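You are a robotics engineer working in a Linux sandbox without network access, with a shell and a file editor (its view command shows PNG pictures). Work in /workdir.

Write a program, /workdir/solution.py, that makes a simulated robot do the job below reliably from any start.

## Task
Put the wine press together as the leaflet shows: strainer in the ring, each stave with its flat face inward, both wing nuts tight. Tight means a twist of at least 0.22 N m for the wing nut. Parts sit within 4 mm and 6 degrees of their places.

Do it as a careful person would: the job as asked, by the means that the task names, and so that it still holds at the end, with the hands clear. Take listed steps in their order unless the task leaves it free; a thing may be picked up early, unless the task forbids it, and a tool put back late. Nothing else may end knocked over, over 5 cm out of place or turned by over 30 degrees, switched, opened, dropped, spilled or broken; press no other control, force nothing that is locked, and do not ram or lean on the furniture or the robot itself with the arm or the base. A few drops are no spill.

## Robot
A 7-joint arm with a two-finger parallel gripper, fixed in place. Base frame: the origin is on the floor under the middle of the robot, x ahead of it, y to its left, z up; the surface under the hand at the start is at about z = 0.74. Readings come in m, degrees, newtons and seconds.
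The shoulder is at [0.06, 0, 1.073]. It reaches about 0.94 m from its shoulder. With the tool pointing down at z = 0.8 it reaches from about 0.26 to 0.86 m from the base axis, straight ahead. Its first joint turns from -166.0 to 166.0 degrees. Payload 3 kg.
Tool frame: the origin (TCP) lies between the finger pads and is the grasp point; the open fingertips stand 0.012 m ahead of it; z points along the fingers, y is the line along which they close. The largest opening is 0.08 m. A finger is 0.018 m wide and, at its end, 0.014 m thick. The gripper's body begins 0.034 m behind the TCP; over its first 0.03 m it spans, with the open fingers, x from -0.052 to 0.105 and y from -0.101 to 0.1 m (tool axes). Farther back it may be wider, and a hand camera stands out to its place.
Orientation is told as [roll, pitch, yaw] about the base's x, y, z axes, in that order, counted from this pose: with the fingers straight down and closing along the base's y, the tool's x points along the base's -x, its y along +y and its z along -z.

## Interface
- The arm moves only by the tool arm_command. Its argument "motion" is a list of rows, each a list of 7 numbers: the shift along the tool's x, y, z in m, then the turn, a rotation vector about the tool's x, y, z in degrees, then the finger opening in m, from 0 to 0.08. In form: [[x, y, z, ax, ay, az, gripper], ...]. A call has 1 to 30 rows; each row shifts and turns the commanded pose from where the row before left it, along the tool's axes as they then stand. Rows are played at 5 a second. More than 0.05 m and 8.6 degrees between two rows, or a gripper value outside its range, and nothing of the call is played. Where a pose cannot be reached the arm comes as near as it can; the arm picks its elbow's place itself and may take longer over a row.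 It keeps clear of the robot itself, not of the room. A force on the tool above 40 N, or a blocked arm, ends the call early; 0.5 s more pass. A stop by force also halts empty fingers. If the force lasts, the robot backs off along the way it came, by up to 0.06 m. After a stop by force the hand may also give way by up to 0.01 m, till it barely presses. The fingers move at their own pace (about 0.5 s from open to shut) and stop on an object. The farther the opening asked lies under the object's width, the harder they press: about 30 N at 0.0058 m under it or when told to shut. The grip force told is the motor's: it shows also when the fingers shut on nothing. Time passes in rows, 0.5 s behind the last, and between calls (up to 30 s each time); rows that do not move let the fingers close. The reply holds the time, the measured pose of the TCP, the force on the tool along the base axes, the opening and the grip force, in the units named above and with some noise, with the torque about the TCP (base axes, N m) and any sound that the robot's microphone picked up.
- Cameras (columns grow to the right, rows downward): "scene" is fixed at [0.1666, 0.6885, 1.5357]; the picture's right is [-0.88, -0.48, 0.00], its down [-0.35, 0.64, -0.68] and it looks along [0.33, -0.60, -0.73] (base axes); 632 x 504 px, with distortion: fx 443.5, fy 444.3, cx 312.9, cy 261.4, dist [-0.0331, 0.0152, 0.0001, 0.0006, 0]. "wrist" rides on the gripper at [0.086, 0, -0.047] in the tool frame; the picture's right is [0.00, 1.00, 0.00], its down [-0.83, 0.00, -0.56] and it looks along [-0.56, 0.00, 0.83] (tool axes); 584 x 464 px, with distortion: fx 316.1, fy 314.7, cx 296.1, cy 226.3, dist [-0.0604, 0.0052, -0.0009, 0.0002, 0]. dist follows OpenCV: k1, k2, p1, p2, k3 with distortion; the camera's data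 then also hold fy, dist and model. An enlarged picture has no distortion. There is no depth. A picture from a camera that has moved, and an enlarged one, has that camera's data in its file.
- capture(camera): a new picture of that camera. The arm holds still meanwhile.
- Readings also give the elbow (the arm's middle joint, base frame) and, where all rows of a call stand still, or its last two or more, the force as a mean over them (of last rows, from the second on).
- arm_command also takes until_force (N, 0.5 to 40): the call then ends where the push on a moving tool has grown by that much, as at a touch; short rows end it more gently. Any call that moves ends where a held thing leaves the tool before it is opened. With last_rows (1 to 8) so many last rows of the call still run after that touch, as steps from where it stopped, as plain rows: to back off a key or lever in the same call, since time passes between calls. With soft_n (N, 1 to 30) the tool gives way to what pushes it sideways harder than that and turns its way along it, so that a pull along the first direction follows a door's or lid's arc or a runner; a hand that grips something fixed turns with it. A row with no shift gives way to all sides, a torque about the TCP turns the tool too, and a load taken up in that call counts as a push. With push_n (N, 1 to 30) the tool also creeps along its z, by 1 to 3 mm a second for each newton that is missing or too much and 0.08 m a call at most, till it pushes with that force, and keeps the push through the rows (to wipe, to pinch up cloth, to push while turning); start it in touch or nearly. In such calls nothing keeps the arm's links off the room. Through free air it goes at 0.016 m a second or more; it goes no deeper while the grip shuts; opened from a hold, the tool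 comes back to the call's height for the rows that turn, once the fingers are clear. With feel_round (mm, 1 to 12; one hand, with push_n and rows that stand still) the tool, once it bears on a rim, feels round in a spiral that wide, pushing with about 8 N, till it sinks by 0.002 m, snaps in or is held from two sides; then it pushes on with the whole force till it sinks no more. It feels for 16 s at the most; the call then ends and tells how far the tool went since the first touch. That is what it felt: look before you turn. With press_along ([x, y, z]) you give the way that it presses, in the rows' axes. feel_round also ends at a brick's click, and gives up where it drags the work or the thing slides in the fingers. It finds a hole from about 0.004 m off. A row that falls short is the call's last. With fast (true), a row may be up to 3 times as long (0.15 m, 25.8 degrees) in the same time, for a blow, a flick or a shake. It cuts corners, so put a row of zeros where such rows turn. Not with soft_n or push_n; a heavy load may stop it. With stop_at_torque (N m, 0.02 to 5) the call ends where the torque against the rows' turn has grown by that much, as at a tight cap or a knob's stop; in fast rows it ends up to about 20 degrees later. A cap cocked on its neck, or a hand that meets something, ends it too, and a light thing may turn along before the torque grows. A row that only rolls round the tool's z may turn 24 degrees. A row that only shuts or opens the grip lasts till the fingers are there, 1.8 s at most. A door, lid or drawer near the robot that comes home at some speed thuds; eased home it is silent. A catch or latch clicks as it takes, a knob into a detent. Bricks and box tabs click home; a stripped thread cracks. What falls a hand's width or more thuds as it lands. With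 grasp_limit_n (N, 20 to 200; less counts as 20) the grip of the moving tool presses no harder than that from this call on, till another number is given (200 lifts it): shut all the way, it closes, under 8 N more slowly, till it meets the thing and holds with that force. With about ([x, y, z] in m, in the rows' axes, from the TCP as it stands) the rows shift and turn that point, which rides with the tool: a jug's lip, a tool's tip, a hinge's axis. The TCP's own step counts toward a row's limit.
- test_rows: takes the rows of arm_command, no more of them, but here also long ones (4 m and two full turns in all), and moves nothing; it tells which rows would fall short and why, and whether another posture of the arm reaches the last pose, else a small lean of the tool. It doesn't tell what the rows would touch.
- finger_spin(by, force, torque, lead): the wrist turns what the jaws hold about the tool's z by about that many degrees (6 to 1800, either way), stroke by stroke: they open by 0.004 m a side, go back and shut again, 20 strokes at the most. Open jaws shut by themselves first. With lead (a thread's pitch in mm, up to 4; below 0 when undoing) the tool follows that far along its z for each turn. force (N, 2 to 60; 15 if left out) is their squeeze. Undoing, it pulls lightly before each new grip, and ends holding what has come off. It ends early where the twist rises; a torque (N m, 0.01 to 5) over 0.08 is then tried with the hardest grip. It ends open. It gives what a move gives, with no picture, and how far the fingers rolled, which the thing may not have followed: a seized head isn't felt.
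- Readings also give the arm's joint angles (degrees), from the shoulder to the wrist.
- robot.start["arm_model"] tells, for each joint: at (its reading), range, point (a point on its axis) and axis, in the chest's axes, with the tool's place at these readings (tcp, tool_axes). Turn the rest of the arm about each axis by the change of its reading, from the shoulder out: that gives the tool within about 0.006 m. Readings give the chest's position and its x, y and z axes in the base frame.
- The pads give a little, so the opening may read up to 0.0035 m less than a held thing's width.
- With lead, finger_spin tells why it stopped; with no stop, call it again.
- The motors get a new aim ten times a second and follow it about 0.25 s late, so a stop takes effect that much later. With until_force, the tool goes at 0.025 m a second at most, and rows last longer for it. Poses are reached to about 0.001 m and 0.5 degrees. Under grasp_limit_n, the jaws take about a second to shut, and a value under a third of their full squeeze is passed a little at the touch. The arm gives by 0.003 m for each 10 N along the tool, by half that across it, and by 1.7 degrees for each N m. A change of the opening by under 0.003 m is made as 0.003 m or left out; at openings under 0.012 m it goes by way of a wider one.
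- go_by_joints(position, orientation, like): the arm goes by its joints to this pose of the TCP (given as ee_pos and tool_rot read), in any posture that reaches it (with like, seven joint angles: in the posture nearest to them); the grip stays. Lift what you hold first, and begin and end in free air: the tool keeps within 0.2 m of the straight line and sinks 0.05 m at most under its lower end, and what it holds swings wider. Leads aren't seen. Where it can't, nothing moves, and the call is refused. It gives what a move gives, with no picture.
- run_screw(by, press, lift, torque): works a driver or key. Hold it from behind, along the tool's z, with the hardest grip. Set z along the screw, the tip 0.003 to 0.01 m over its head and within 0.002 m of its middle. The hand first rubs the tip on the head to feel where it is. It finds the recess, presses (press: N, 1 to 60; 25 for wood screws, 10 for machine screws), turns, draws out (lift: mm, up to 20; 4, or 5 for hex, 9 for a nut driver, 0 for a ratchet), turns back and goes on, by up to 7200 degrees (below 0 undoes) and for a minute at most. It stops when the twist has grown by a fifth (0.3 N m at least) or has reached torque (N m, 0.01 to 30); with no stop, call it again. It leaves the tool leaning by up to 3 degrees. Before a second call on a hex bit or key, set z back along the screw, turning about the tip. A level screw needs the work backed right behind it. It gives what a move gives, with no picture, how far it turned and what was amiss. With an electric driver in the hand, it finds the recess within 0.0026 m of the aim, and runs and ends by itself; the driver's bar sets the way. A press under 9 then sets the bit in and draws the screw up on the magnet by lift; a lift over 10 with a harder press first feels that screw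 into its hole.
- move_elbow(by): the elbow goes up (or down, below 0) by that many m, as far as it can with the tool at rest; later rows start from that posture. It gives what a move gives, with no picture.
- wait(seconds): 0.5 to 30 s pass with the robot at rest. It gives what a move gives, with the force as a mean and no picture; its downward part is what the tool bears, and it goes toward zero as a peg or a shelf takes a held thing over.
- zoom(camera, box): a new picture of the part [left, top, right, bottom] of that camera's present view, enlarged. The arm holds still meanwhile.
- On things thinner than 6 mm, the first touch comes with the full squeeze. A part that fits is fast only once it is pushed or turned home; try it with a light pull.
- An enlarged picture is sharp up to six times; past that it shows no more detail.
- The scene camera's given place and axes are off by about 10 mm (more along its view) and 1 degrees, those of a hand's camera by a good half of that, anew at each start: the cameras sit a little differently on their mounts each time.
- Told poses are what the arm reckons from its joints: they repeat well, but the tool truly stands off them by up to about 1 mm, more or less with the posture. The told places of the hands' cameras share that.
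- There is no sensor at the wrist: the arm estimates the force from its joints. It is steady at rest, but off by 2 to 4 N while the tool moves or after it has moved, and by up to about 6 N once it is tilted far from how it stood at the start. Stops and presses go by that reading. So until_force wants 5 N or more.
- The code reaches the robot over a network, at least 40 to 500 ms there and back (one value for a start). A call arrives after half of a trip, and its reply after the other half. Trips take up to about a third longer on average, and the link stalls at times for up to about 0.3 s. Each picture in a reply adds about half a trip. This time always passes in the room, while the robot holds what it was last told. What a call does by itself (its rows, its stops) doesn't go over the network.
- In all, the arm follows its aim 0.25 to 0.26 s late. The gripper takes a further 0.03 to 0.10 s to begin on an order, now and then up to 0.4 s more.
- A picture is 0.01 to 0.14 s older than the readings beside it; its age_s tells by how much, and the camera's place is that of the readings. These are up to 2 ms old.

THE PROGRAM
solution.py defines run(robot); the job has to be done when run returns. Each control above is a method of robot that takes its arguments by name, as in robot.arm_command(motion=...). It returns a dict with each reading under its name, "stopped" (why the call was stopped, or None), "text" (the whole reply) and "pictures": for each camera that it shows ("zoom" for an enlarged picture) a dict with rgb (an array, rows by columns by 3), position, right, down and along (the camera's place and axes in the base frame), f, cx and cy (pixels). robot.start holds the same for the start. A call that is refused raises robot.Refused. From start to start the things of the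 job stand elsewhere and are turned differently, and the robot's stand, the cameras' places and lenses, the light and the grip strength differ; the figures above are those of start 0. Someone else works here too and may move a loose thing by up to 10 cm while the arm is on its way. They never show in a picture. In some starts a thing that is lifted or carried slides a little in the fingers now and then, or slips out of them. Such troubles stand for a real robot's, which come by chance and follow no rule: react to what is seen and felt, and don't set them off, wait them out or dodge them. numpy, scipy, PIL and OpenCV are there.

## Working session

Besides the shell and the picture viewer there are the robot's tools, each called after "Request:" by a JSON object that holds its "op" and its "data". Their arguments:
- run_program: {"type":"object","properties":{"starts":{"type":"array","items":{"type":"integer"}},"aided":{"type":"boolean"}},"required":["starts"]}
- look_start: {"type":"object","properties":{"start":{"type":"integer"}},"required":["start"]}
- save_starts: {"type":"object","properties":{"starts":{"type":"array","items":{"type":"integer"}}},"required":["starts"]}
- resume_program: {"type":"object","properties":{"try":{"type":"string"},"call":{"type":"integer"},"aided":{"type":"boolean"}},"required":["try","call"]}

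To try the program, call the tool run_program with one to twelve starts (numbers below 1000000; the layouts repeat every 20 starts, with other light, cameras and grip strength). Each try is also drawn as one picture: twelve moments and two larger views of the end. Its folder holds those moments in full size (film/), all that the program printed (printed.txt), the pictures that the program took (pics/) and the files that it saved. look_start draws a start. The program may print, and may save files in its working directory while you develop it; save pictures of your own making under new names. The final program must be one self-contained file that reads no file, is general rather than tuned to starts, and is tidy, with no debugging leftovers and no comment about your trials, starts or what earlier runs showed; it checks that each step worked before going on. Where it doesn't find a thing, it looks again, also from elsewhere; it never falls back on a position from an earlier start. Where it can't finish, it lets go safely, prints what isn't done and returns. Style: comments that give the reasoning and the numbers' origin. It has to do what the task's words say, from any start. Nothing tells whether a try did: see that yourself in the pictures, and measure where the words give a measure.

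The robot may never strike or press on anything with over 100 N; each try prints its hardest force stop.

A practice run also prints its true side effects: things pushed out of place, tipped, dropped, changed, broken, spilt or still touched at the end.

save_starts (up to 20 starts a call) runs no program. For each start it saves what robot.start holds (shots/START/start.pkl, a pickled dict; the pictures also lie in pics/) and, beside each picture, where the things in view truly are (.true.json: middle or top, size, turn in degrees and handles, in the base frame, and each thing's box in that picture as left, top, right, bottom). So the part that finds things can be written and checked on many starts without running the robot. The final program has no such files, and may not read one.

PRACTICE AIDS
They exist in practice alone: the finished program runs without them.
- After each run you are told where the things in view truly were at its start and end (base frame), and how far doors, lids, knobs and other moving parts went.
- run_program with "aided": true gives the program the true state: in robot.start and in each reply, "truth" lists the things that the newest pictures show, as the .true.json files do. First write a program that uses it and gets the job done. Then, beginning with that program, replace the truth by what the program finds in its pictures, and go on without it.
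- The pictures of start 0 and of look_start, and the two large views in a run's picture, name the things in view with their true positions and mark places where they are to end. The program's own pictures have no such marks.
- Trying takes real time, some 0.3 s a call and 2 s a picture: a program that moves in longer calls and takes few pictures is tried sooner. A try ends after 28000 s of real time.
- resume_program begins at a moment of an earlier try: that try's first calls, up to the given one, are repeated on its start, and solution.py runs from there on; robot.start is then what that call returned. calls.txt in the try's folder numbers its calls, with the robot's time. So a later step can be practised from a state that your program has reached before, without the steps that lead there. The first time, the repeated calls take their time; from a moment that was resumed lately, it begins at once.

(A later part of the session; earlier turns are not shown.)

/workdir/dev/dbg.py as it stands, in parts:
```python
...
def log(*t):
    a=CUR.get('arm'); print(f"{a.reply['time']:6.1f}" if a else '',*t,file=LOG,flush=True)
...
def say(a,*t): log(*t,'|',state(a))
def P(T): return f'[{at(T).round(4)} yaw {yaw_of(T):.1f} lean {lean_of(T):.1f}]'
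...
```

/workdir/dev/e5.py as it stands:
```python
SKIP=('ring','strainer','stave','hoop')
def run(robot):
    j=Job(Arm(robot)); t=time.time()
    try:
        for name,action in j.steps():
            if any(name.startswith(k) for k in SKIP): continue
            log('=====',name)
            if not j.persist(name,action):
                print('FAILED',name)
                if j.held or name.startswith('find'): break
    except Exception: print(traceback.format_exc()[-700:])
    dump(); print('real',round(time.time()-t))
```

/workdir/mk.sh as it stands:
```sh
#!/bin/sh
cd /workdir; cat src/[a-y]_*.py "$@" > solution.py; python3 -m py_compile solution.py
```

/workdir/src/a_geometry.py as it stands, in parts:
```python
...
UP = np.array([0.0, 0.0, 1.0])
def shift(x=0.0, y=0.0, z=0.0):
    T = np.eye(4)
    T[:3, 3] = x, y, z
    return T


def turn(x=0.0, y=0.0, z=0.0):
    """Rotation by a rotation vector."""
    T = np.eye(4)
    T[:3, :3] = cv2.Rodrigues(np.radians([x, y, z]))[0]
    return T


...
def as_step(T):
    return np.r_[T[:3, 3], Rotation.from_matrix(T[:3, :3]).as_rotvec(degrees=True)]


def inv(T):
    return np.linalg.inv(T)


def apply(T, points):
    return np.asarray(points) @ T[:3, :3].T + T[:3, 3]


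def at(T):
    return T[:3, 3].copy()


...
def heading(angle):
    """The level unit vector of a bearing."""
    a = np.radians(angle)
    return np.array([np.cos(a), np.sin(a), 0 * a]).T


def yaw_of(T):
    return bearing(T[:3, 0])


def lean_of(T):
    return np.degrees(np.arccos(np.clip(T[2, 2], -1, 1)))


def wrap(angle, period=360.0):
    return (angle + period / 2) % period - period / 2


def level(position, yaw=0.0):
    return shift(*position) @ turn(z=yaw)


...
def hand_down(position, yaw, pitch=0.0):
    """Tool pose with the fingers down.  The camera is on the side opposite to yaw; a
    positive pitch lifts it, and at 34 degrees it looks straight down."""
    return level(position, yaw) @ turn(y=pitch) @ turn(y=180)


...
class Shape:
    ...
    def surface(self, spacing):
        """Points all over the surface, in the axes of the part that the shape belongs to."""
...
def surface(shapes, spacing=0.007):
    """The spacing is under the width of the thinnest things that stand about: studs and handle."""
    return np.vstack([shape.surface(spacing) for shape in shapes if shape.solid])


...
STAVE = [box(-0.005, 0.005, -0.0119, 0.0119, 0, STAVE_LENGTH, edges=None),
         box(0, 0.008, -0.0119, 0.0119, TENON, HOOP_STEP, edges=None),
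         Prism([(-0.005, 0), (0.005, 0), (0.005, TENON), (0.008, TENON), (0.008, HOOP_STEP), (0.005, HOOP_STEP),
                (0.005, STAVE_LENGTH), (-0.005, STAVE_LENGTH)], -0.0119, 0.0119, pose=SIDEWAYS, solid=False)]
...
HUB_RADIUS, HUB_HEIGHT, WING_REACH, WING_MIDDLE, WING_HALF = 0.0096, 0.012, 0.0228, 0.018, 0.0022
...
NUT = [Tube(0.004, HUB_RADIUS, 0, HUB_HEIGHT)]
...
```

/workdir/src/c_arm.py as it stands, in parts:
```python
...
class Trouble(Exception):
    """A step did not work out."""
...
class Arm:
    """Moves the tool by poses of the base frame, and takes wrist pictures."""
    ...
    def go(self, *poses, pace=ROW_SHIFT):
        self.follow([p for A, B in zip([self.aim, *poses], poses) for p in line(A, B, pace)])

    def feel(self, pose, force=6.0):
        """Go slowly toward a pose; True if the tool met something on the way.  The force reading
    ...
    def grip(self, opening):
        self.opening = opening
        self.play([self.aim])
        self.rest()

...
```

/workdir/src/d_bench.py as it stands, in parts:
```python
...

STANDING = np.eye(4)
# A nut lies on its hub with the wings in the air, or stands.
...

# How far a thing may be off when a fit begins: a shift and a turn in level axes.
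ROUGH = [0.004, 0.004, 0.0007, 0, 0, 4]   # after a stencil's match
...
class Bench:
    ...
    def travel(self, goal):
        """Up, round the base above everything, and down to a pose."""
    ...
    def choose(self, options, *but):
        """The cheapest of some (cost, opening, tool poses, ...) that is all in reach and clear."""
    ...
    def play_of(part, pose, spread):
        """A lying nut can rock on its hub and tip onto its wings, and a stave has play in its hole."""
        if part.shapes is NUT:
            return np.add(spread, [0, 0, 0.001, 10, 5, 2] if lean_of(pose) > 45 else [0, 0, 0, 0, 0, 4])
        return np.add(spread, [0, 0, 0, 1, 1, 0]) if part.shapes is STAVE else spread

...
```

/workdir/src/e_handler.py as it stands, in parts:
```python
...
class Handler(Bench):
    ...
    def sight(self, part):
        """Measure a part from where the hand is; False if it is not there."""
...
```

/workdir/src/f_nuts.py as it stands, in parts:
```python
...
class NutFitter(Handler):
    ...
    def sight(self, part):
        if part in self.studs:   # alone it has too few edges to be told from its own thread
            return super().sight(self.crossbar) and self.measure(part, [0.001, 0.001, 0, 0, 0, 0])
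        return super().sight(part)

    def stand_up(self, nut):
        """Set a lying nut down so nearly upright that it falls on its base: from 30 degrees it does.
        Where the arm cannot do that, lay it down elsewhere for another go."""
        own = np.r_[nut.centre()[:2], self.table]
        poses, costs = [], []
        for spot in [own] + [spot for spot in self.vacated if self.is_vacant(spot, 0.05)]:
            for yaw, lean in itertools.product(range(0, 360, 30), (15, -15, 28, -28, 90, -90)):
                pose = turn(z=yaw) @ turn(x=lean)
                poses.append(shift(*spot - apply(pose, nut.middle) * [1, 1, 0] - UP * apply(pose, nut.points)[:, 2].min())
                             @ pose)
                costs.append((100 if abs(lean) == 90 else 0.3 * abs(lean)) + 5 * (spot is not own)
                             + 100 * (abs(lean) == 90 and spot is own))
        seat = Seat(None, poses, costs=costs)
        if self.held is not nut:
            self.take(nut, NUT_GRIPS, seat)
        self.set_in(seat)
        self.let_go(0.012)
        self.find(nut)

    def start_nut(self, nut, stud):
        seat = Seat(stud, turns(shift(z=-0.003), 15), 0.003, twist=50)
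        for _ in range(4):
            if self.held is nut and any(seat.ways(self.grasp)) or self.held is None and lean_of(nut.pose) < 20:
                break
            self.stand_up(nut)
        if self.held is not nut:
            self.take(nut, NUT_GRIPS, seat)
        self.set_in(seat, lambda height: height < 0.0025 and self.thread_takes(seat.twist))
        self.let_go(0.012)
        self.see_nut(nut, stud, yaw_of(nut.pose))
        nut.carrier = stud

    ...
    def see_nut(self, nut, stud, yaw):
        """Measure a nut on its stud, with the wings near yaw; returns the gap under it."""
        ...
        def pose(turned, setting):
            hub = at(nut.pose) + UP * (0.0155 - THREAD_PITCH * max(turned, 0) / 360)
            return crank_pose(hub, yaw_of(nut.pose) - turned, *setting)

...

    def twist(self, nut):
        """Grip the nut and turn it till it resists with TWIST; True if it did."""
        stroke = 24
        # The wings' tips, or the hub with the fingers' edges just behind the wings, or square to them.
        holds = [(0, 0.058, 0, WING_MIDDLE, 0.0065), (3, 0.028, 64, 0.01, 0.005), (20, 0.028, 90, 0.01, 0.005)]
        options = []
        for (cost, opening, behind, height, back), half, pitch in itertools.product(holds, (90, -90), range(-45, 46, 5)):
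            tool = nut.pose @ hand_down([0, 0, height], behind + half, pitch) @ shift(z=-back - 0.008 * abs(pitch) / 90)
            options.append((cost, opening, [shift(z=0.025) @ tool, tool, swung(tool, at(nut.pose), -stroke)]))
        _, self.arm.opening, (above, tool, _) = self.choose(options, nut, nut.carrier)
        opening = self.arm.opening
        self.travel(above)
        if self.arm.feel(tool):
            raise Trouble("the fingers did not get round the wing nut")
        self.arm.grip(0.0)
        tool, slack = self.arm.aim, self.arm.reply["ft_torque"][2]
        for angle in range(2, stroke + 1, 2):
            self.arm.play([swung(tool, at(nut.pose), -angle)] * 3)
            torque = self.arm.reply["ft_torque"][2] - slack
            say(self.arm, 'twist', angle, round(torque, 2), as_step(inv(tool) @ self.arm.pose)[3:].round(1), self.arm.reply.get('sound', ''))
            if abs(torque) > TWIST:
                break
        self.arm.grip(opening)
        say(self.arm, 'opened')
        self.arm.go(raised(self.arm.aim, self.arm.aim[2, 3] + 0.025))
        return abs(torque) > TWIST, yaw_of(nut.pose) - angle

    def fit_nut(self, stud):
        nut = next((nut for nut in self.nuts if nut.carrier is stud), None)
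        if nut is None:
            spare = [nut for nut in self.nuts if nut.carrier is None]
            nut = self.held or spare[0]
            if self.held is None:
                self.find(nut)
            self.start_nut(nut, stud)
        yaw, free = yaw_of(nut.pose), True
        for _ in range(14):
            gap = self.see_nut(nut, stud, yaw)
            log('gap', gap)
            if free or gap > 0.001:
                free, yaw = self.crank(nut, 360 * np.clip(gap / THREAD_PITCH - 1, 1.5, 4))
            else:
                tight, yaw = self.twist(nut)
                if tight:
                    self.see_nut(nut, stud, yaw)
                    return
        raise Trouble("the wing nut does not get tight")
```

View /workdir/v/a.jpg

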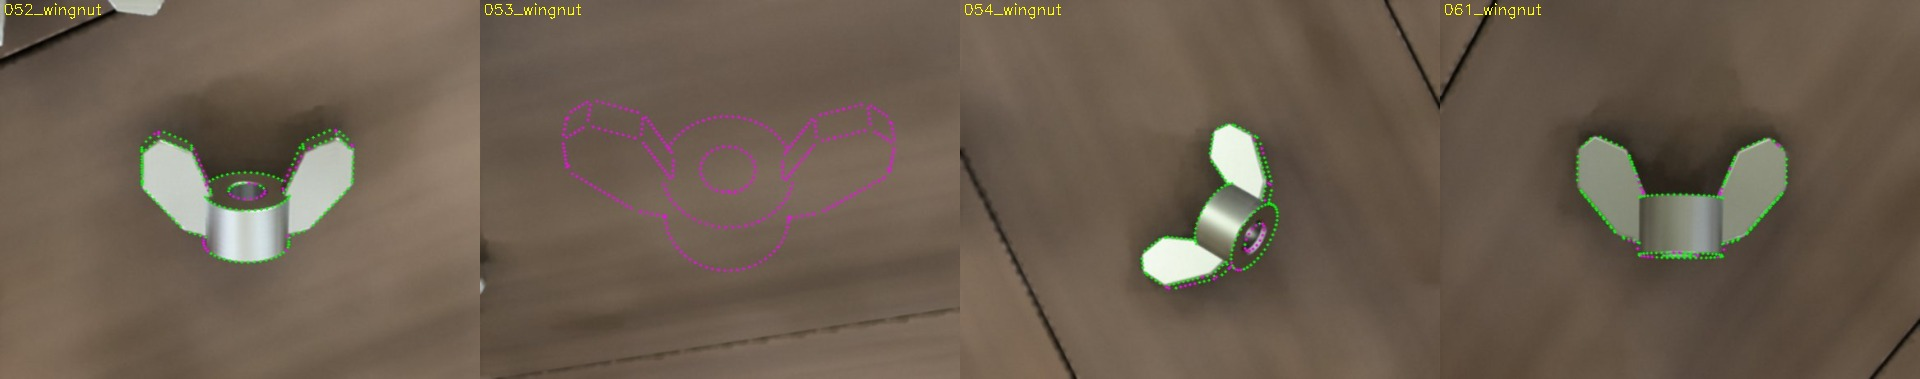

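```bash
cd /workdir && cat > dev/ed.py <<'E'
import os
os.chdir('/workdir')
def sub(f,a,b):
    s=open(f).read(); assert s.count(a)>=1,(f,a); open(f,'w').write(s.replace(a,b,1))
def span(f,a,b,new):
    s=open(f).read(); i=s.index(a); j=s.index(b,i) if b else len(s); open(f,'w').write(s[:i]+new+s[j:])
A,B,C,D,E_,F,G=['src/'+n for n in ('a_geometry.py','b_vision.py','c_arm.py','d_bench.py','e_handler.py','f_nuts.py','g_job.py')]
E
python3 - <<'E'
exec(open('/workdir/dev/ed.py').read())
span(D,'STANDING = np.eye(4)','# How far a thing may be off','''def resting(shapes, pose):
    """A pose with the same turn in which a part lies on the plane z = 0, with its middle over the origin."""
    points = surface(shapes)
    middle = apply(pose, (points.min(0) + points.max(0)) / 2)
    return shift(-middle[0], -middle[1], -apply(pose, points)[:, 2].min()) @ pose


STANDING = np.eye(4)
# A nut lies on its hub with the wings in the air, or is tipped onto them, or stands.
NUT_RESTS = [(resting(NUT, turn(x=90)), HUB_RADIUS), (resting(NUT, turn(x=118)), 0.007), (STANDING, 0.0115)]
STAVE_RESTS = [(resting(STAVE, turn(x=roll) @ turn(y=90)), 0.006) for roll in (0, 180, 90, -90)]

''')
sub(D,'''        """A lying nut can rock on its hub and tip onto its wings, and a stave has play in its hole."""
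        if part.shapes is NUT:
            return np.add(spread, [0, 0, 0.001, 10, 5, 2] if lean_of(pose) > 45 else [0, 0, 0, 0, 0, 4])
''','''        """A lying nut can rock on its hub, and a stave has play in its hole."""
        if part.shapes is NUT:
            return np.add(spread, [0, 0, -0.0004, 2, 7, 2] if lean_of(pose) > 45 else [0, 0, -0.0004, 0, 0, 4])
''')
sub(F,'''        return super().sight(part)
''','''        seen = super().sight(part)
        if part in self.nuts and lean_of(part.pose) > 45:
            # However it has rocked, the fingers take it level, or the lower one would meet the table.
            part.pose = part.pose @ turn(z=np.degrees(np.arctan(-part.pose[2, 0] / part.pose[2, 1])))
        return seen
''')
sub(F,'''                pose = turn(z=yaw) @ turn(x=lean)
                poses.append(shift(*spot - apply(pose, nut.middle) * [1, 1, 0] - UP * apply(pose, nut.points)[:, 2].min())
                             @ pose)
''','''                poses.append(level(spot, yaw) @ leaning[lean])
''')
sub(F,'''        poses, costs = [], []
''','''        leaning = {lean: resting(NUT, turn(x=lean)) for lean in (15, -15, 28, -28, 90, -90)}
        poses, costs = [], []
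''')
sub(F,'itertools.product(range(0, 360, 30), (15, -15, 28, -28, 90, -90))','itertools.product(range(0, 360, 30), leaning)')
span(F,'    def twist(self, nut):','    def fit_nut','''    def twist(self, nut):
        options = []
        for half, lean, way in itertools.product((0, 180), range(0, 40, 8), range(0, 360, 30)):
            hand = turn(*lean * heading(way)) @ hand_down([0, 0, 0], yaw_of(nut.pose) + half - 90 + 32 + 0.4 * lean)
            tool = shift(*at(nut.pose) + 0.016 * UP) @ hand @ shift(z=-0.004)
            options.append((0.2 * lean, 0.054, [shift(z=0.025) @ tool, tool]))
        _, self.arm.opening, (above, tool) = self.choose(options, nut)
        self.travel(above)
        if self.arm.feel(tool):
            raise Trouble("the fingers did not get round the wing nut")
        self.arm.grip(0.054)
        slack = self.arm.reply["ft_torque"][2]
        for w in range(44, 19, -3):
            self.arm.grip(w / 1000)
            torque = self.arm.reply["ft_torque"][2] - slack
            say(self.arm, 'squeeze', w, round(torque, 2), self.arm.reply['finger_force'], as_step(inv(tool) @ self.arm.pose)[3:].round(1))
        self.arm.grip(0.054)
        self.arm.go(above)
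        self.n = getattr(self, 'n', 0) + 1
        return self.n % 4 == 0, yaw_of(nut.pose) - 10

''')
sub(F,"log('gap', gap)","log('gap', gap, 'yaw to bar', wrap(yaw_of(nut.pose) - yaw_of(self.pan.pose), 180), 'pan', P(self.pan.pose))")
sub(F,"        self.see_nut(nut, stud, yaw_of(nut.pose))\n","        log('started', self.see_nut(nut, stud, yaw_of(nut.pose)), wrap(yaw_of(nut.pose) - yaw_of(self.pan.pose), 180))\n")
E
./mk.sh dev/dbg.py dev/e5.py
```

```text
(no output)
```

Request:
{"op": "run_program", "data": {"starts": [11,16]}}

```text
start 11: the program ran to its end; ended at 212 s after 169 calls; force stops 0; side effects: press nut is still touched; picture: runs/020_start11/film.png
truly, at the start (base frame, m): press pan middle [0.335, 0.39, 0.838], turned 132.0 degrees; stave ring middle [0.084, 0.487, 0.75], turned -53.0 degrees; round strainer middle [0.472, 0.5, 0.756], turned -40.0 degrees; oak stave middle [0.523, 0.258, 0.798], turned -119.0 degrees; oak stave middle [0.572, 0.231, 0.798], turned -119.0 degrees; oak stave middle [0.621, 0.204, 0.798], turned -119.0 degrees; oak stave middle [0.67, 0.177, 0.798], turned -119.0 degrees; oak stave middle [0.548, 0.303, 0.798], turned -119.0 degrees; oak stave middle [0.597, 0.276, 0.798], turned -119.0 degrees; oak stave middle [0.646, 0.249, 0.798], turned -119.0 degrees; oak stave middle [0.695, 0.223, 0.798], turned -119.0 degrees; oak stave middle [0.573, 0.349, 0.798], turned -119.0 degrees; oak stave middle [0.622, 0.322, 0.798], turned -119.0 degrees; oak stave middle [0.671, 0.295, 0.798], turned -119.0 degrees; oak stave middle [0.72, 0.268, 0.798], turned -119.0 degrees; basket hoop middle [-0.059, 0.661, 0.749], turned -144.0 degrees
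truly, at the end (base frame, m): press pan middle [0.335, 0.39, 0.838], turned 132.0 degrees; stave ring middle [0.084, 0.487, 0.75], turned -53.0 degrees; round strainer middle [0.472, 0.5, 0.756], turned -40.0 degrees; oak stave middle [0.523, 0.258, 0.798], turned -119.0 degrees; oak stave middle [0.572, 0.231, 0.798], turned -119.0 degrees; oak stave middle [0.621, 0.204, 0.798], turned -119.0 degrees; oak stave middle [0.67, 0.177, 0.798], turned -119.0 degrees; oak stave middle [0.548, 0.303, 0.798], turned -119.0 degrees; oak stave middle [0.597, 0.276, 0.798], turned -119.0 degrees; oak stave middle [0.646, 0.249, 0.798], turned -119.0 degrees; oak stave middle [0.695, 0.223, 0.798], turned -119.0 degrees; oak stave middle [0.573, 0.349, 0.798], turned -119.0 degrees; oak stave middle [0.622, 0.322, 0.798], turned -119.0 degrees; oak stave middle [0.671, 0.295, 0.798], turned -119.0 degrees; oak stave middle [0.72, 0.268, 0.798], turned -119.0 degrees; basket hoop middle [-0.059, 0.661, 0.749], turned -144.0 degrees
wing nut 1: the arm did not get to its aim (out of reach)
wing nut 1: the arm did not get to its aim (out of reach)
wing nut 1: the arm did not get to its aim (out of reach)
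wing nut 1: the arm did not get to its aim (out of reach)
FAILED wing nut 1
real 180

start 16: the program ran to its end; ended at 920 s after 591 calls; force stops 4, the hardest at 79 N; side effects: none; picture: runs/020_start16/film.png
truly, at the start (base frame, m): press pan middle [0.4, 0.445, 0.838], turned -133.0 degrees; stave ring middle [0.16, 0.532, 0.75], turned 48.0 degrees; round strainer middle [0.446, 0.192, 0.756], turned -81.0 degrees; oak stave middle [0.555, 0.29, 0.798], turned -137.0 degrees; oak stave middle [0.593, 0.249, 0.798], turned -137.0 degrees; oak stave middle [0.631, 0.208, 0.798], turned -137.0 degrees; oak stave middle [0.669, 0.167, 0.798], turned -137.0 degrees; oak stave middle [0.593, 0.326, 0.798], turned -137.0 degrees; oak stave middle [0.631, 0.284, 0.798], turned -137.0 degrees; oak stave middle [0.669, 0.243, 0.798], turned -137.0 degrees; oak stave middle [0.707, 0.202, 0.798], turned -137.0 degrees; oak stave middle [0.631, 0.361, 0.798], turned -137.0 degrees; oak stave middle [0.669, 0.32, 0.798], turned -137.0 degrees; oak stave middle [0.707, 0.279, 0.798], turned -137.0 degrees; oak stave middle [0.745, 0.237, 0.798], turned -137.0 degrees; basket hoop middle [0.028, 0.651, 0.749], turned 123.0 degrees
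truly, at the end (base frame, m): press pan middle [0.4, 0.445, 0.838], turned -134.0 degrees; stave ring middle [0.16, 0.532, 0.75], turned 48.0 degrees; round strainer middle [0.446, 0.192, 0.756], turned -81.0 degrees; oak stave middle [0.555, 0.29, 0.798], turned -137.0 degrees; oak stave middle [0.593, 0.249, 0.798], turned -137.0 degrees; oak stave middle [0.631, 0.208, 0.798], turned -137.0 degrees; oak stave middle [0.669, 0.167, 0.798], turned -137.0 degrees; oak stave middle [0.593, 0.326, 0.798], turned -137.0 degrees; oak stave middle [0.631, 0.284, 0.798], turned -137.0 degrees; oak stave middle [0.669, 0.243, 0.798], turned -137.0 degrees; oak stave middle [0.707, 0.202, 0.798], turned -137.0 degrees; oak stave middle [0.631, 0.361, 0.798], turned -137.0 degrees; oak stave middle [0.669, 0.32, 0.798], turned -137.0 degrees; oak stave middle [0.745, 0.237, 0.798], turned -137.0 degrees; basket hoop middle [0.028, 0.651, 0.749], turned 123.0 degrees; press crossbar middle [0.409, 0.436, 0.943], turned -133.0 degrees
wing nut 2: the arm did not get to its aim (stopped in row 16: the force on the tool passed its limit at 79 N (the readings are from after the stop); the commanded pose is now the measured one)
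wing nut 2: the arm did not get to its aim (stopped in row 16: the force on the tool passed its limit at 62 N (the readings are from after the stop); the commanded pose is now the measured one)
wing nut 2: the arm did not get to its aim (stopped in row 16: the force on the tool passed its limit at 66 N (the readings are from after the stop); the commanded pose is now the measured one)
wing nut 2: the arm did not get to its aim (stopped in row 16: the force on the tool passed its limit at 69 N (the readings are from after the stop); the commanded pose is now the measured one)
FAILED wing nut 2
real 789
```

```bash
cd /workdir && grep "squeeze\|gap\|started\|SOUND\|crank wing\|choose.*open 0.054" runs/020_start16/log.txt | sed 's/| p \[[^]]*\] pol//' | cut -c1-150 | head -62
```

```text
 298.1 started 0.006594627991633503 24.257007865305837
 302.0 gap 0.006913465957329487 yaw to bar 24.26894866045862 pan [[0.4104 0.4365 0.7401] yaw -133.3 lean 0.0]
 337.2 crank wing nut 29s (True, np.float64(-1189.0715430677317))
 342.4 gap 0.0028045200829371203 yaw to bar 18.37463832918931 pan [[0.4104 0.4365 0.7401] yaw -133.3 lean 0.0]
 361.3 crank wing nut 16s (True, np.float64(-294.96585339900105))
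 364.9 gap 0.0018713458101531771 yaw to bar 15.429370097335607 pan [[0.4104 0.4365 0.7401] yaw -133.3 lean 0.0]
 377.8 crank wing nut 10s (False, np.float64(-57.911121630854765))
 381.4 gap -0.00047242152266920023 yaw to bar 68.2530321412234 pan [[0.4104 0.4365 0.7401] yaw -133.3 lean 0.0]
 381.4   choose 0.8s cost 3 open 0.054 [[0.45, 190.98, -12.66, -9.78]]
 393.0 squeeze 44 0.0 0.0 [-0.1 -0.1 -0.1]  [191. -13. -10.] F [-0.4, -0.1, 0.3] T [0.12, -0.04, 0.07] w 0.044 
 395.6 squeeze 41 0.0 0.1 [-0.1 -0.1 -0.1]  [191. -13. -10.] F [-0.4, -0.1, 0.3] T [0.12, -0.05, 0.07] w 0.041 
 397.8 squeeze 38 0.0 0.1 [-0.1 -0.1 -0.1]  [191. -13. -10.] F [-0.4, -0.2, 0.3] T [0.13, -0.05, 0.07] w 0.0379 
 400.4 squeeze 35 0.02 0.8 [-0.1 -0.1 -0.1]  [191. -13. -10.] F [1.0, 0.2, 1.0] T [0.17, -0.16, 0.09] w 0.0351 
 403.1 squeeze 32 -0.01 3.1 [-0.1 -0.  -0.3]  [191. -13. -10.] F [-1.1, 1.5, 0.3] T [0.21, -0.09, 0.06] w 0.0329 
 405.9 squeeze 29 0.19 6.3 [ 0.3 -0.2 -1. ]  [192. -12. -10.] F [-0.5, 1.0, 0.5] T [0.12, -0.04, 0.26] w 0.0277 
 408.3 squeeze 26 -0.09 0.0 [ 0.5 -0.1 -1.3]  [192. -12. -10.] F [-0.4, -0.4, 0.3] T [0.21, 0.07, -0.02] w 0.0259 
 410.4 squeeze 23 -0.1 0.1 [ 0.5 -0.1 -1.3]  [192. -12. -10.] F [-0.4, -0.4, 0.2] T [0.2, 0.06, -0.03] w 0.023 
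 412.8 squeeze 20 0.01 9.6 [ 0.7 -0.2 -1.9]  [193. -12.  -9.] F [-0.4, -0.3, 0.2] T [0.09, 0.01, 0.08] w 0.0197 
 420.3 gap -0.0005934324067490976 yaw to bar 51.165820280244986 pan [[0.4104 0.4365 0.7401] yaw -133.3 lean 0.0]
 420.3   choose 1.1s cost 5 open 0.054 [[0.45, -2.76, 3.26, -23.78]]
 436.0 squeeze 44 0.0 0.1 [-0.   0.   0.2]  [ -3.   3. -24.] F [-0.6, 0.7, 0.4] T [0.06, -0.17, -0.01] w 0.0437 
 438.6 squeeze 41 -0.01 0.0 [-0.   0.   0.2]  [ -3.   3. -24.] F [-0.6, 0.8, 0.4] T [0.05, -0.17, -0.02] w 0.0407 
 441.2 squeeze 38 -0.01 0.1 [-0.   0.   0.2]  [ -3.   3. -24.] F [-0.5, 0.7, 0.4] T [0.06, -0.17, -0.02] w 0.0377 
 443.4 squeeze 35 -0.01 0.1 [-0.   0.   0.2]  [ -3.   3. -24.] F [-0.7, 0.7, 0.4] T [0.05, -0.17, -0.02] w 0.0347 
 446.0 squeeze 32 0.02 1.1 [-0.1  0.1  0.1]  [ -3.   3. -24.] F [0.6, 0.2, 0.4] T [0.08, -0.15, 0.01] w 0.0319 
 448.5 squeeze 29 -0.01 0.0 [-0.5  0.4 -0.5]  [ -2.   4. -23.] F [-0.8, 0.3, 0.4] T [0.18, -0.14, -0.02] w 0.0288 
 450.7 squeeze 26 0.05 0.2 [-0.5  0.4 -0.5]  [ -2.   4. -23.] F [-0.1, 0.1, 0.4] T [0.16, -0.14, 0.04] w 0.0259 
 453.1 squeeze 23 0.3 9.5 [-1.3  0.6 -1.6]  [ -1.   5. -23.] F [1.1, -1.4, -1.2] T [0.07, 0.01, 0.29] w 0.022 
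 455.4 squeeze 20 0.51 19.5 [-1.4  0.8 -1.8]  [ -1.   5. -23.] F [1.7, -1.9, 0.1] T [0.08, 0.11, 0.5] w 0.021 
 463.2 gap -0.0008839879598098871 yaw to bar 42.500184690832214 pan [[0.4104 0.4365 0.7401] yaw -133.3 lean 0.0]
 463.2   choose 0.7s cost 5 open 0.054 [[0.45, -11.63, -9.14, -22.19]]
 475.5 squeeze 44 0.09 0.0 [ 0.3 -0.2 -0. ]  [-12. -10. -22.] F [-1.1, -0.4, -0.7] T [0.16, -0.11, -0.02] w 0.044 
 477.6 squeeze 41 0.09 0.0 [ 0.3 -0.2 -0. ]  [-12. -10. -22.] F [-1.2, -0.4, -0.6] T [0.17, -0.11, -0.02] w 0.041 
 480.2 squeeze 38 0.09 0.0 [ 0.3 -0.2 -0. ]  [-12. -10. -22.] F [-1.2, -0.3, -0.8] T [0.17, -0.12, -0.02] w 0.0379 
 482.9 squeeze 35 0.12 1.0 [ 0.3 -0.2 -0.1]  [-12.  -9. -22.] F [1.0, -1.2, -0.1] T [0.28, -0.06, 0.01] w 0.0351 
 485.3 squeeze 32 0.42 6.4 [-0.6  0.1 -1.3]  [-10.  -9. -22.] F [-0.1, -0.5, -0.1] T [0.21, 0.03, 0.31] w 0.0309 
 487.6 squeeze 29 0.14 0.0 [-0.4  0.1 -0.8]  [-11.  -9. -22.] F [-1.8, -1.0, -0.5] T [0.14, -0.05, 0.03] w 0.0286 stopped in row 2: the held thing lef
 490.0 squeeze 26 0.39 8.8 [-1.1  0.2 -2. ]  [ -9.  -8. -22.] F [0.6, -0.1, 1.4] T [0.15, 0.03, 0.28] w 0.0249 
 492.3 squeeze 23 0.57 16.8 [-1.4  0.4 -2.3]  [ -9.  -8. -22.] F [1.3, 2.5, 0.0] T [0.23, 0.11, 0.46] w 0.0237 
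 494.4 squeeze 20 0.67 19.2 [-1.3  0.3 -2.4]  [ -9.  -8. -22.] F [2.2, 1.5, 0.3] T [0.26, 0.12, 0.56] w 0.0231 
 502.4 gap -0.00023295054337131582 yaw to bar 34.206758296679396 pan [[0.4104 0.4365 0.7401] yaw -133.3 lean 0.0]
 502.4   choose 0.8s cost 5 open 0.054 [[0.45, -19.95, -9.15, -22.19]]
 514.6 squeeze 44 0.0 0.0 [ 0.2 -0.  -0.1]  [-20.  -9. -22.] F [-0.6, 0.1, -1.5] T [0.12, -0.12, -0.1] w 0.044 
 517.2 squeeze 41 0.0 0.1 [ 0.2 -0.  -0.1]  [-20.  -9. -22.] F [-0.5, 0.3, -1.5] T [0.11, -0.12, -0.1] w 0.041 
 519.9 squeeze 38 0.01 0.1 [ 0.2 -0.  -0.1]  [-20.  -9. -22.] F [-0.2, 0.0, -1.4] T [0.13, -0.12, -0.09] w 0.0379 
 522.0 squeeze 35 0.11 1.2 [ 0.2 -0.  -0.1]  [-20.  -9. -22.] F [1.8, -1.0, -0.6] T [0.22, -0.08, 0.01] w 0.0353 
 524.9 squeeze 32 0.48 7.8 [-0.5  0.2 -1. ]  [-19.  -9. -22.] F [0.4, -0.1, 0.5] T [0.27, -0.05, 0.38] w 0.0308 
 527.4 squeeze 29 0.01 0.1 [-0.6  0.3 -0.8]  [-19.  -9. -22.] F [-1.2, -0.8, -0.2] T [0.19, -0.1, -0.09] w 0.0291 
 529.8 squeeze 26 0.12 0.0 [-1.3  0.5 -1.7]  [-18.  -8. -22.] F [-1.0, -0.8, 0.1] T [0.37, -0.12, 0.02] w 0.0263 
 532.8 squeeze 23 0.08 0.0 [-4.   0.9 -5.1]  [-14.  -5. -23.] F [-0.7, -1.3, -1.3] T [0.32, -0.17, -0.02] w 0.0295 stopped in row 1: the held thing le
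 535.6 squeeze 20 0.75 33.5 [-4.6  0.9 -6.7]  [-12.  -4. -23.] F [0.2, -5.6, 3.0] T [0.33, -0.06, 0.65] w 0.0181 
 723.0 started 0.006057667705576517 -79.79019642231174
 727.0 gap 0.006489173165656711 yaw to bar -79.5094884609349 pan [[0.4104 0.4365 0.7401] yaw -133.3 lean 0.0]
 762.2 crank wing nut 35s (True, np.float64(147.15001981087468))
 766.2 gap 0.001993443391652791 yaw to bar -88.29787865642174 pan [[0.4104 0.4365 0.7401] yaw -133.3 lean 0.0]
 786.4 crank wing nut 19s (True, np.float64(-41.63837038461216))
 790.4 gap 0.0008785677443954726 yaw to bar 87.31973506707527 pan [[0.4104 0.4365 0.7401] yaw -133.3 lean 0.0]
 805.1 crank wing nut 12s (False, np.float64(-166.02075666111512))
 808.9 gap -0.00012017753484334925 yaw to bar -36.51908480307722 pan [[0.4104 0.4365 0.7401] yaw -133.3 lean 0.0]
 808.9   choose 1.1s cost 6 open 0.054 [[0.66, 94.64, 31.54, 5.39]]
 823.1 gap -0.00039181946565099157 yaw to bar -35.39714208421282 pan [[0.4104 0.4365 0.7401] yaw -133.3 lean 0.0]
 839.5 crank wing nut 14s (False, np.float64(-168.7376338124032))
```

```bash
cd /workdir && grep -B4 "STOP" runs/020_start11/log.txt | cut -c1-165 | head -14; echo; grep -B5 "at 79 N" runs/020_start16/log.txt | cut -c1-165 | head -7; grep  "STOP.*{} " runs/020_start16/log.txt | cut -c1-135; n=$(grep -n "at 79 N" runs/020_start16/calls.txt | head -1); echo $n; ls runs/020_start16/film
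```

```text
 189.3   feel False left [-0.2  0.   0.3] | p [0.5154 0.0469 0.7642] pol [-65.  18.   8.] F [0.2, -1.2, -0.5] T [0.14, -0.04, -0.07] w 0.0571 
 191.8   grip 0.0 | p [0.5146 0.0469 0.7644] pol [-65.  18.   8.] F [-0.6, -1.9, -0.4] T [0.12, -0.09, -0.14] w 0.0452 
 193.2 take wing nut 14s 
 193.2   choose 1.9s cost 0 open 0.051 [[0.5, 110.38, -18.76, -6.66], [0.5, 60.39, -17.16, 10.08]]
 201.6   STOP 39 {} | p [0.3428 0.3986 1.0488] pol [ 75. -11.  -4.] F [-1.7, -0.9, -0.7] T [0.04, -0.22, -0.08] w 0.0452 
 201.6 !! bring the arm did not get to its aim (out of reach)
 201.6 !! set_in the arm did not get to its aim (out of reach)
 203.4   STOP 3 {} | p [0.3427 0.3986 1.0499] pol [ 75. -11.  -4.] F [-1.4, -1.2, -1.0] T [0.06, -0.22, -0.18] w 0.0452 
 203.4 recover  2s 
 203.4   choose 0.5s cost 0 open 0.051 [[0.5, 65.38, -17.97, 8.55], [0.5, 15.53, -5.05, 19.25]]
 204.6   STOP 4 {} | p [0.3427 0.3986 1.0498] pol [ 75. -11.  -4.] F [-1.4, -1.3, -1.0] T [0.06, -0.21, -0.16] w 0.0452 
 204.6 !! bring the arm did not get to its aim (out of reach)
 204.6 !! set_in the arm did not get to its aim (out of reach)
 206.4   STOP 3 {} | p [0.3427 0.3986 1.0498] pol [ 75. -11.  -4.] F [-1.5, -1.3, -1.0] T [0.07, -0.22, -0.17] w 0.0452 

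 808.9   fit 251_wingnut pic 104  0.45 [ 0.1  0.9 -1.3][ 0.   0.  -7.3] [[0.4816 0.5113 0.9258] yaw 126.7 lean 0.0]
 808.9   fit 252_wingnut pic 104  0.44 [ 0.1  0.9 -1.3][ 0.   0.  -0.6] [[0.4816 0.5113 0.9259] yaw -76.6 lean 0.0]
 808.9 gap -0.00012017753484334925 yaw to bar -36.51908480307722 pan [[0.4104 0.4365 0.7401] yaw -133.3 lean 0.0]
 808.9   choose 1.1s cost 6 open 0.054 [[0.66, 94.64, 31.54, 5.39]]
 815.1   STOP 16 {} | p [0.4852 0.5101 1.013 ] pol [95. 32.  6.] F [-2.1, -3.0, 4.3] T [0.23, 0.03, -0.12] w 0.0545 stopped in row 16: the force on the tool passed i
 815.1 !! twist the arm did not get to its aim (stopped in row 16: the force on the tool passed its limit at 79 N (the readings are from after the stop); the command
 404.7   STOP 1 {} | p [0.3376 0.3612 0.9456] pol [192. -12.  -9.] F [-0.7, 1.0, 1.2] T [0.13, -0.02, 0.27] w 0.0279 stopped in row 1: 
 407.1   STOP 1 {} | p [0.3372 0.3626 0.945 ] pol [192. -12.  -9.] F [-0.4, -0.4, 0.3] T [0.21, 0.07, -0.03] w 0.0259 stopped in row 1:
 411.6   STOP 1 {} | p [0.337  0.3629 0.9451] pol [192. -12.  -9.] F [-0.3, -0.4, 0.2] T [0.15, 0.05, 0.1] w 0.0197 stopped in row 1: t
 447.4   STOP 1 {} | p [0.3378 0.3598 0.9464] pol [ -2.   4. -23.] F [-0.5, 0.4, 0.5] T [0.23, -0.02, -0.04] w 0.0288 stopped in row 1:
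 451.9   STOP 1 {} | p [0.3381 0.3598 0.9465] pol [ -2.   4. -23.] F [1.0, -1.3, -1.0] T [0.21, -0.05, 0.29] w 0.0224 stopped in row 1:
 484.2   STOP 1 {} | p [0.3378 0.3608 0.9448] pol [-11.  -9. -22.] F [1.5, 0.6, -1.9] T [0.19, 0.0, 0.56] w 0.0316 stopped in row 1: th
 487.6   STOP 2 {} | p [0.3378 0.3605 0.9443] pol [-11.  -9. -22.] F [-1.8, -1.0, -0.5] T [0.14, -0.05, 0.03] w 0.0286 stopped in row 2
 488.8   STOP 1 {} | p [0.3379 0.3615 0.9444] pol [-10.  -8. -22.] F [-0.2, -0.8, 2.3] T [0.17, 0.02, 0.34] w 0.0253 stopped in row 1: 
 523.8   STOP 1 {} | p [0.3375 0.3608 0.9452] pol [-19.  -9. -22.] F [1.0, -0.9, 0.7] T [0.26, -0.04, 0.37] w 0.0308 stopped in row 1: 
 526.2   STOP 1 {} | p [0.337  0.3605 0.9447] pol [-19.  -9. -22.] F [-0.8, -0.9, -0.4] T [0.32, -0.11, -0.07] w 0.0291 stopped in row 
 528.6   STOP 1 {} | p [0.337  0.3603 0.9434] pol [-18.  -8. -22.] F [0.9, -0.5, -1.4] T [0.24, -0.17, 0.03] w 0.0265 stopped in row 1:
 531.7   STOP 1 {} | p [0.3376 0.3608 0.9431] pol [-15.  -5. -23.] F [0.1, -7.8, 5.2] T [0.37, -0.06, 0.89] w 0.0202 stopped in row 1: 
 532.8   STOP 2 {} | p [0.3372 0.3611 0.9426] pol [-14.  -5. -23.] F [-0.7, -1.3, -1.3] T [0.32, -0.17, -0.02] w 0.0295 stopped in row 
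 534.5   STOP 1 {} | p [0.3376 0.3604 0.9429] pol [-12.  -4. -23.] F [0.7, -5.4, 2.9] T [0.39, -0.05, 0.69] w 0.0182 stopped in row 1: 
 815.1   STOP 16 {} | p [0.4852 0.5101 1.013 ] pol [95. 32.  6.] F [-2.1, -3.0, 4.3] T [0.23, 0.03, -0.12] w 0.0545 stopped in row 16: 
 849.4   STOP 16 {} | p [0.4836 0.5106 1.014 ] pol [94. 32.  6.] F [0.2, -0.3, 3.5] T [0.2, -0.03, -0.11] w 0.054 stopped in row 16: th
 883.4   STOP 16 {} | p [0.4833 0.5102 1.0142] pol [94. 32.  5.] F [1.4, -1.4, 5.1] T [0.3, 0.0, -0.04] w 0.054 stopped in row 16: the 
 917.2   STOP 16 {} | p [0.4842 0.5101 1.0138] pol [94. 31.  6.] F [-0.3, -1.1, 4.4] T [0.21, 0.08, -0.13] w 0.054 stopped in row 16: t

00_0s.png
01_52s.png
02_84s.png
03_109s.png
04_155s.png
05_215s.png
06_298s.png
07_422s.png
08_582s.png
09_682s.png
10_804s.png
11_920s.png
```

```bash
cd /workdir && awk '$2>190 && $2<206' runs/020_start11/calls.txt | tr '\n' ';'; ls runs/020_start11 | grep -v jpg; cat > dev/e6.py <<'E'

def run(robot):
    print(robot.start['text'][:900])
    a=Arm(robot)
    a.opening=0.0
    for k in range(2):
        r=robot.arm_command(motion=[[0,0,-0.01,0,0,0,0.0]]*2); print(r['text'][:600])
    print(robot.test_rows(motion=[[0,0,-0.01,0,0,8,0.0]]*2))
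    print(robot.start['arm_model'] if 'arm_model' in robot.start else '')
E
./mk.sh dev/e6.py
```

```text
147 190.8 s arm_command;148 191.8 s arm_command;149 193.2 s arm_command;150 193.5 s test_rows;151 193.6 s test_rows;152 193.8 s test_rows;153 193.9 s test_rows;154 200.6 s arm_command;155 201.6 s arm_command;156 202.6 s arm_command;157 203.4 s arm_command;158 203.6 s test_rows;159 204.6 s arm_command;160 205.6 s arm_command;calls.txt
film
film.png
fits.pkl
log.txt
pics
printed.txt
solution.py
```

Request:
{"op": "resume_program", "data": {"try": "020_start11", "call": 155}}

```text
start 11: the program crashed; ended at 202 s after 0 calls; force stops 0; side effects: press nut is still touched; picture: runs/021_start11/film.png
truly, at the start (base frame, m): press pan middle [0.335, 0.39, 0.838], turned 132.0 degrees; stave ring middle [0.084, 0.487, 0.75], turned -53.0 degrees; round strainer middle [0.472, 0.5, 0.756], turned -40.0 degrees; oak stave middle [0.523, 0.258, 0.798], turned -119.0 degrees; oak stave middle [0.572, 0.231, 0.798], turned -119.0 degrees; oak stave middle [0.621, 0.204, 0.798], turned -119.0 degrees; oak stave middle [0.67, 0.177, 0.798], turned -119.0 degrees; oak stave middle [0.548, 0.303, 0.798], turned -119.0 degrees; oak stave middle [0.597, 0.276, 0.798], turned -119.0 degrees; oak stave middle [0.646, 0.249, 0.798], turned -119.0 degrees; oak stave middle [0.695, 0.223, 0.798], turned -119.0 degrees; oak stave middle [0.573, 0.349, 0.798], turned -119.0 degrees; oak stave middle [0.622, 0.322, 0.798], turned -119.0 degrees; oak stave middle [0.671, 0.295, 0.798], turned -119.0 degrees; oak stave middle [0.72, 0.268, 0.798], turned -119.0 degrees; basket hoop middle [-0.059, 0.661, 0.749], turned -144.0 degrees
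truly, at the end (base frame, m): press pan middle [0.335, 0.39, 0.838], turned 132.0 degrees; stave ring middle [0.084, 0.487, 0.75], turned -53.0 degrees; round strainer middle [0.472, 0.5, 0.756], turned -40.0 degrees; oak stave middle [0.523, 0.258, 0.798], turned -119.0 degrees; oak stave middle [0.572, 0.231, 0.798], turned -119.0 degrees; oak stave middle [0.621, 0.204, 0.798], turned -119.0 degrees; oak stave middle [0.67, 0.177, 0.798], turned -119.0 degrees; oak stave middle [0.548, 0.303, 0.798], turned -119.0 degrees; oak stave middle [0.597, 0.276, 0.798], turned -119.0 degrees; oak stave middle [0.646, 0.249, 0.798], turned -119.0 degrees; oak stave middle [0.695, 0.223, 0.798], turned -119.0 degrees; oak stave middle [0.573, 0.349, 0.798], turned -119.0 degrees; oak stave middle [0.622, 0.322, 0.798], turned -119.0 degrees; oak stave middle [0.671, 0.295, 0.798], turned -119.0 degrees; oak stave middle [0.72, 0.268, 0.798], turned -119.0 degrees; basket hoop middle [-0.059, 0.661, 0.749], turned -144.0 degrees
time: 201.6
ee_pos: [0.3438, 0.3993, 1.0481]
tool_rot: [-6.4, 9.8, 129.0]
contact_force: [-1.7, -0.9, -0.7]
ft_torque: [0.04, -0.22, -0.08]
gripper_width: 0.0452
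finger_force: 28.4
joint angles: [163.5, 30.5, -110.3, 133.7, 21.6, 55.2, -90.2]
elbow: [-0.0479, 0.1129, 1.3601]
out of reach, approached as far as the arm can: row 2 (row 2: the arm would meet the robot's body; short by 0.018 m and 8.0 degrees)
joints allow a turn about the tool's z of: [0.0, -110.0]
chest position: [0.0, 0.0001, 1.0731]
chest axes: [[1.0, 0.0, 0.0], [0.0, 1.0, 0.0], [0.0, 0.0, 1.0]]
Traceback (most recent call last):
  File "solution.py", line 1663, in run
    a=Arm(robot)
  File "solution.py", line 674, in __init__
    self.mount = inv(self.pose) @ Picture(robot.start["pictures"]["wrist"]).told
                                          ~~~~~~~~~~~~~~~~~~~~~~~^^^^^^^^^
KeyError: 'wrist'
```

```bash
cd /workdir && grep "STOP" runs/020_start16/log.txt | sed 's/.*stopped/stopped/' | sort | uniq -c; awk '$1>540 && $1<730' runs/020_start16/log.txt | grep "choose.*0.05[18]\|stand_up\|!!\|thread\|feel True" | cut -c1-150; python3 -c "
import pickle
s=pickle.load(open('shots/0/start.pkl','rb'));print(s['arm_model'])"
```

```text
      2 stopped in row 10: the force on the tool changed b
      4 stopped in row 16: the force on the tool passed it
     13 stopped in row 1: the held thing left the tool; th
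      1 stopped in row 2: the held thing left the tool; th
      3 stopped in row 4: the force on the tool changed by
      2 stopped in row 5: the force on the tool changed by
 553.6   choose 1.4s cost 111 open 0.058 [[0.84, -19.64, -3.82, -20.0], [0.73, -14.59, -5.04, -19.36]]
 581.3   choose 0.3s cost 105 open 0.051 [[0.73, -14.63, -4.96, -19.36]]
 614.4 stand_up wing nut 43s 
 614.4   choose 1.2s cost 8 open 0.058 [[0.74, 164.62, 1.04, 10.24], [0.73, 165.01, -13.45, -50.23]]
 663.5 stand_up wing nut 41s 
 663.5   choose 4.5s cost 0 open 0.058 [[0.72, 145.4, -11.36, -16.46], [0.66, 55.98, -16.58, 11.19], [0.67, 6.11, -2.13, 19.89]]
 686.7   choose 0.5s cost 0 open 0.051 [[0.66, 55.76, -16.59, 11.17], [0.67, 5.9, -2.15, 19.88]]
 715.4 thread_takes  11s True
{'at': [-23.21, -34.82, -1.49, 147.18, -0.93, 67.68, -24.09], 'range': [[-164.0, 164.0], [-99.0, 99.0], [-164.0, 164.0], [6.0, 174.0], [-164.0, 164.0], [-33.0, 179.0], [-209.0, 119.0]], 'point': [[0.06, 0.0, 0.0], [0.06, 0.0, 0.0], [-0.1058, 0.0711, 0.2594], [-0.0444, 0.0425, 0.3065], [0.3079, -0.1165, 0.2367], [0.3079, -0.1165, 0.2367], [0.3881, -0.1523, 0.1296]], 'axis': [[0.0, 0.0, 1.0], [0.3941, 0.9191, 0.0], [-0.5247, 0.225, 0.821], [0.4136, 0.9104, 0.0148], [0.8443, -0.3773, -0.3806], [0.4079, 0.913, -0.0003], [-0.001, 0.0002, -1.0]], 'slides': [False, False, False, False, False, False, False], 'tcp': [0.388, -0.1523, 0.0296], 'tool_axes': [[-1.0, -0.0002, 0.001], [-0.0002, 1.0, 0.0002], [-0.001, 0.0002, -1.0]]}
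```

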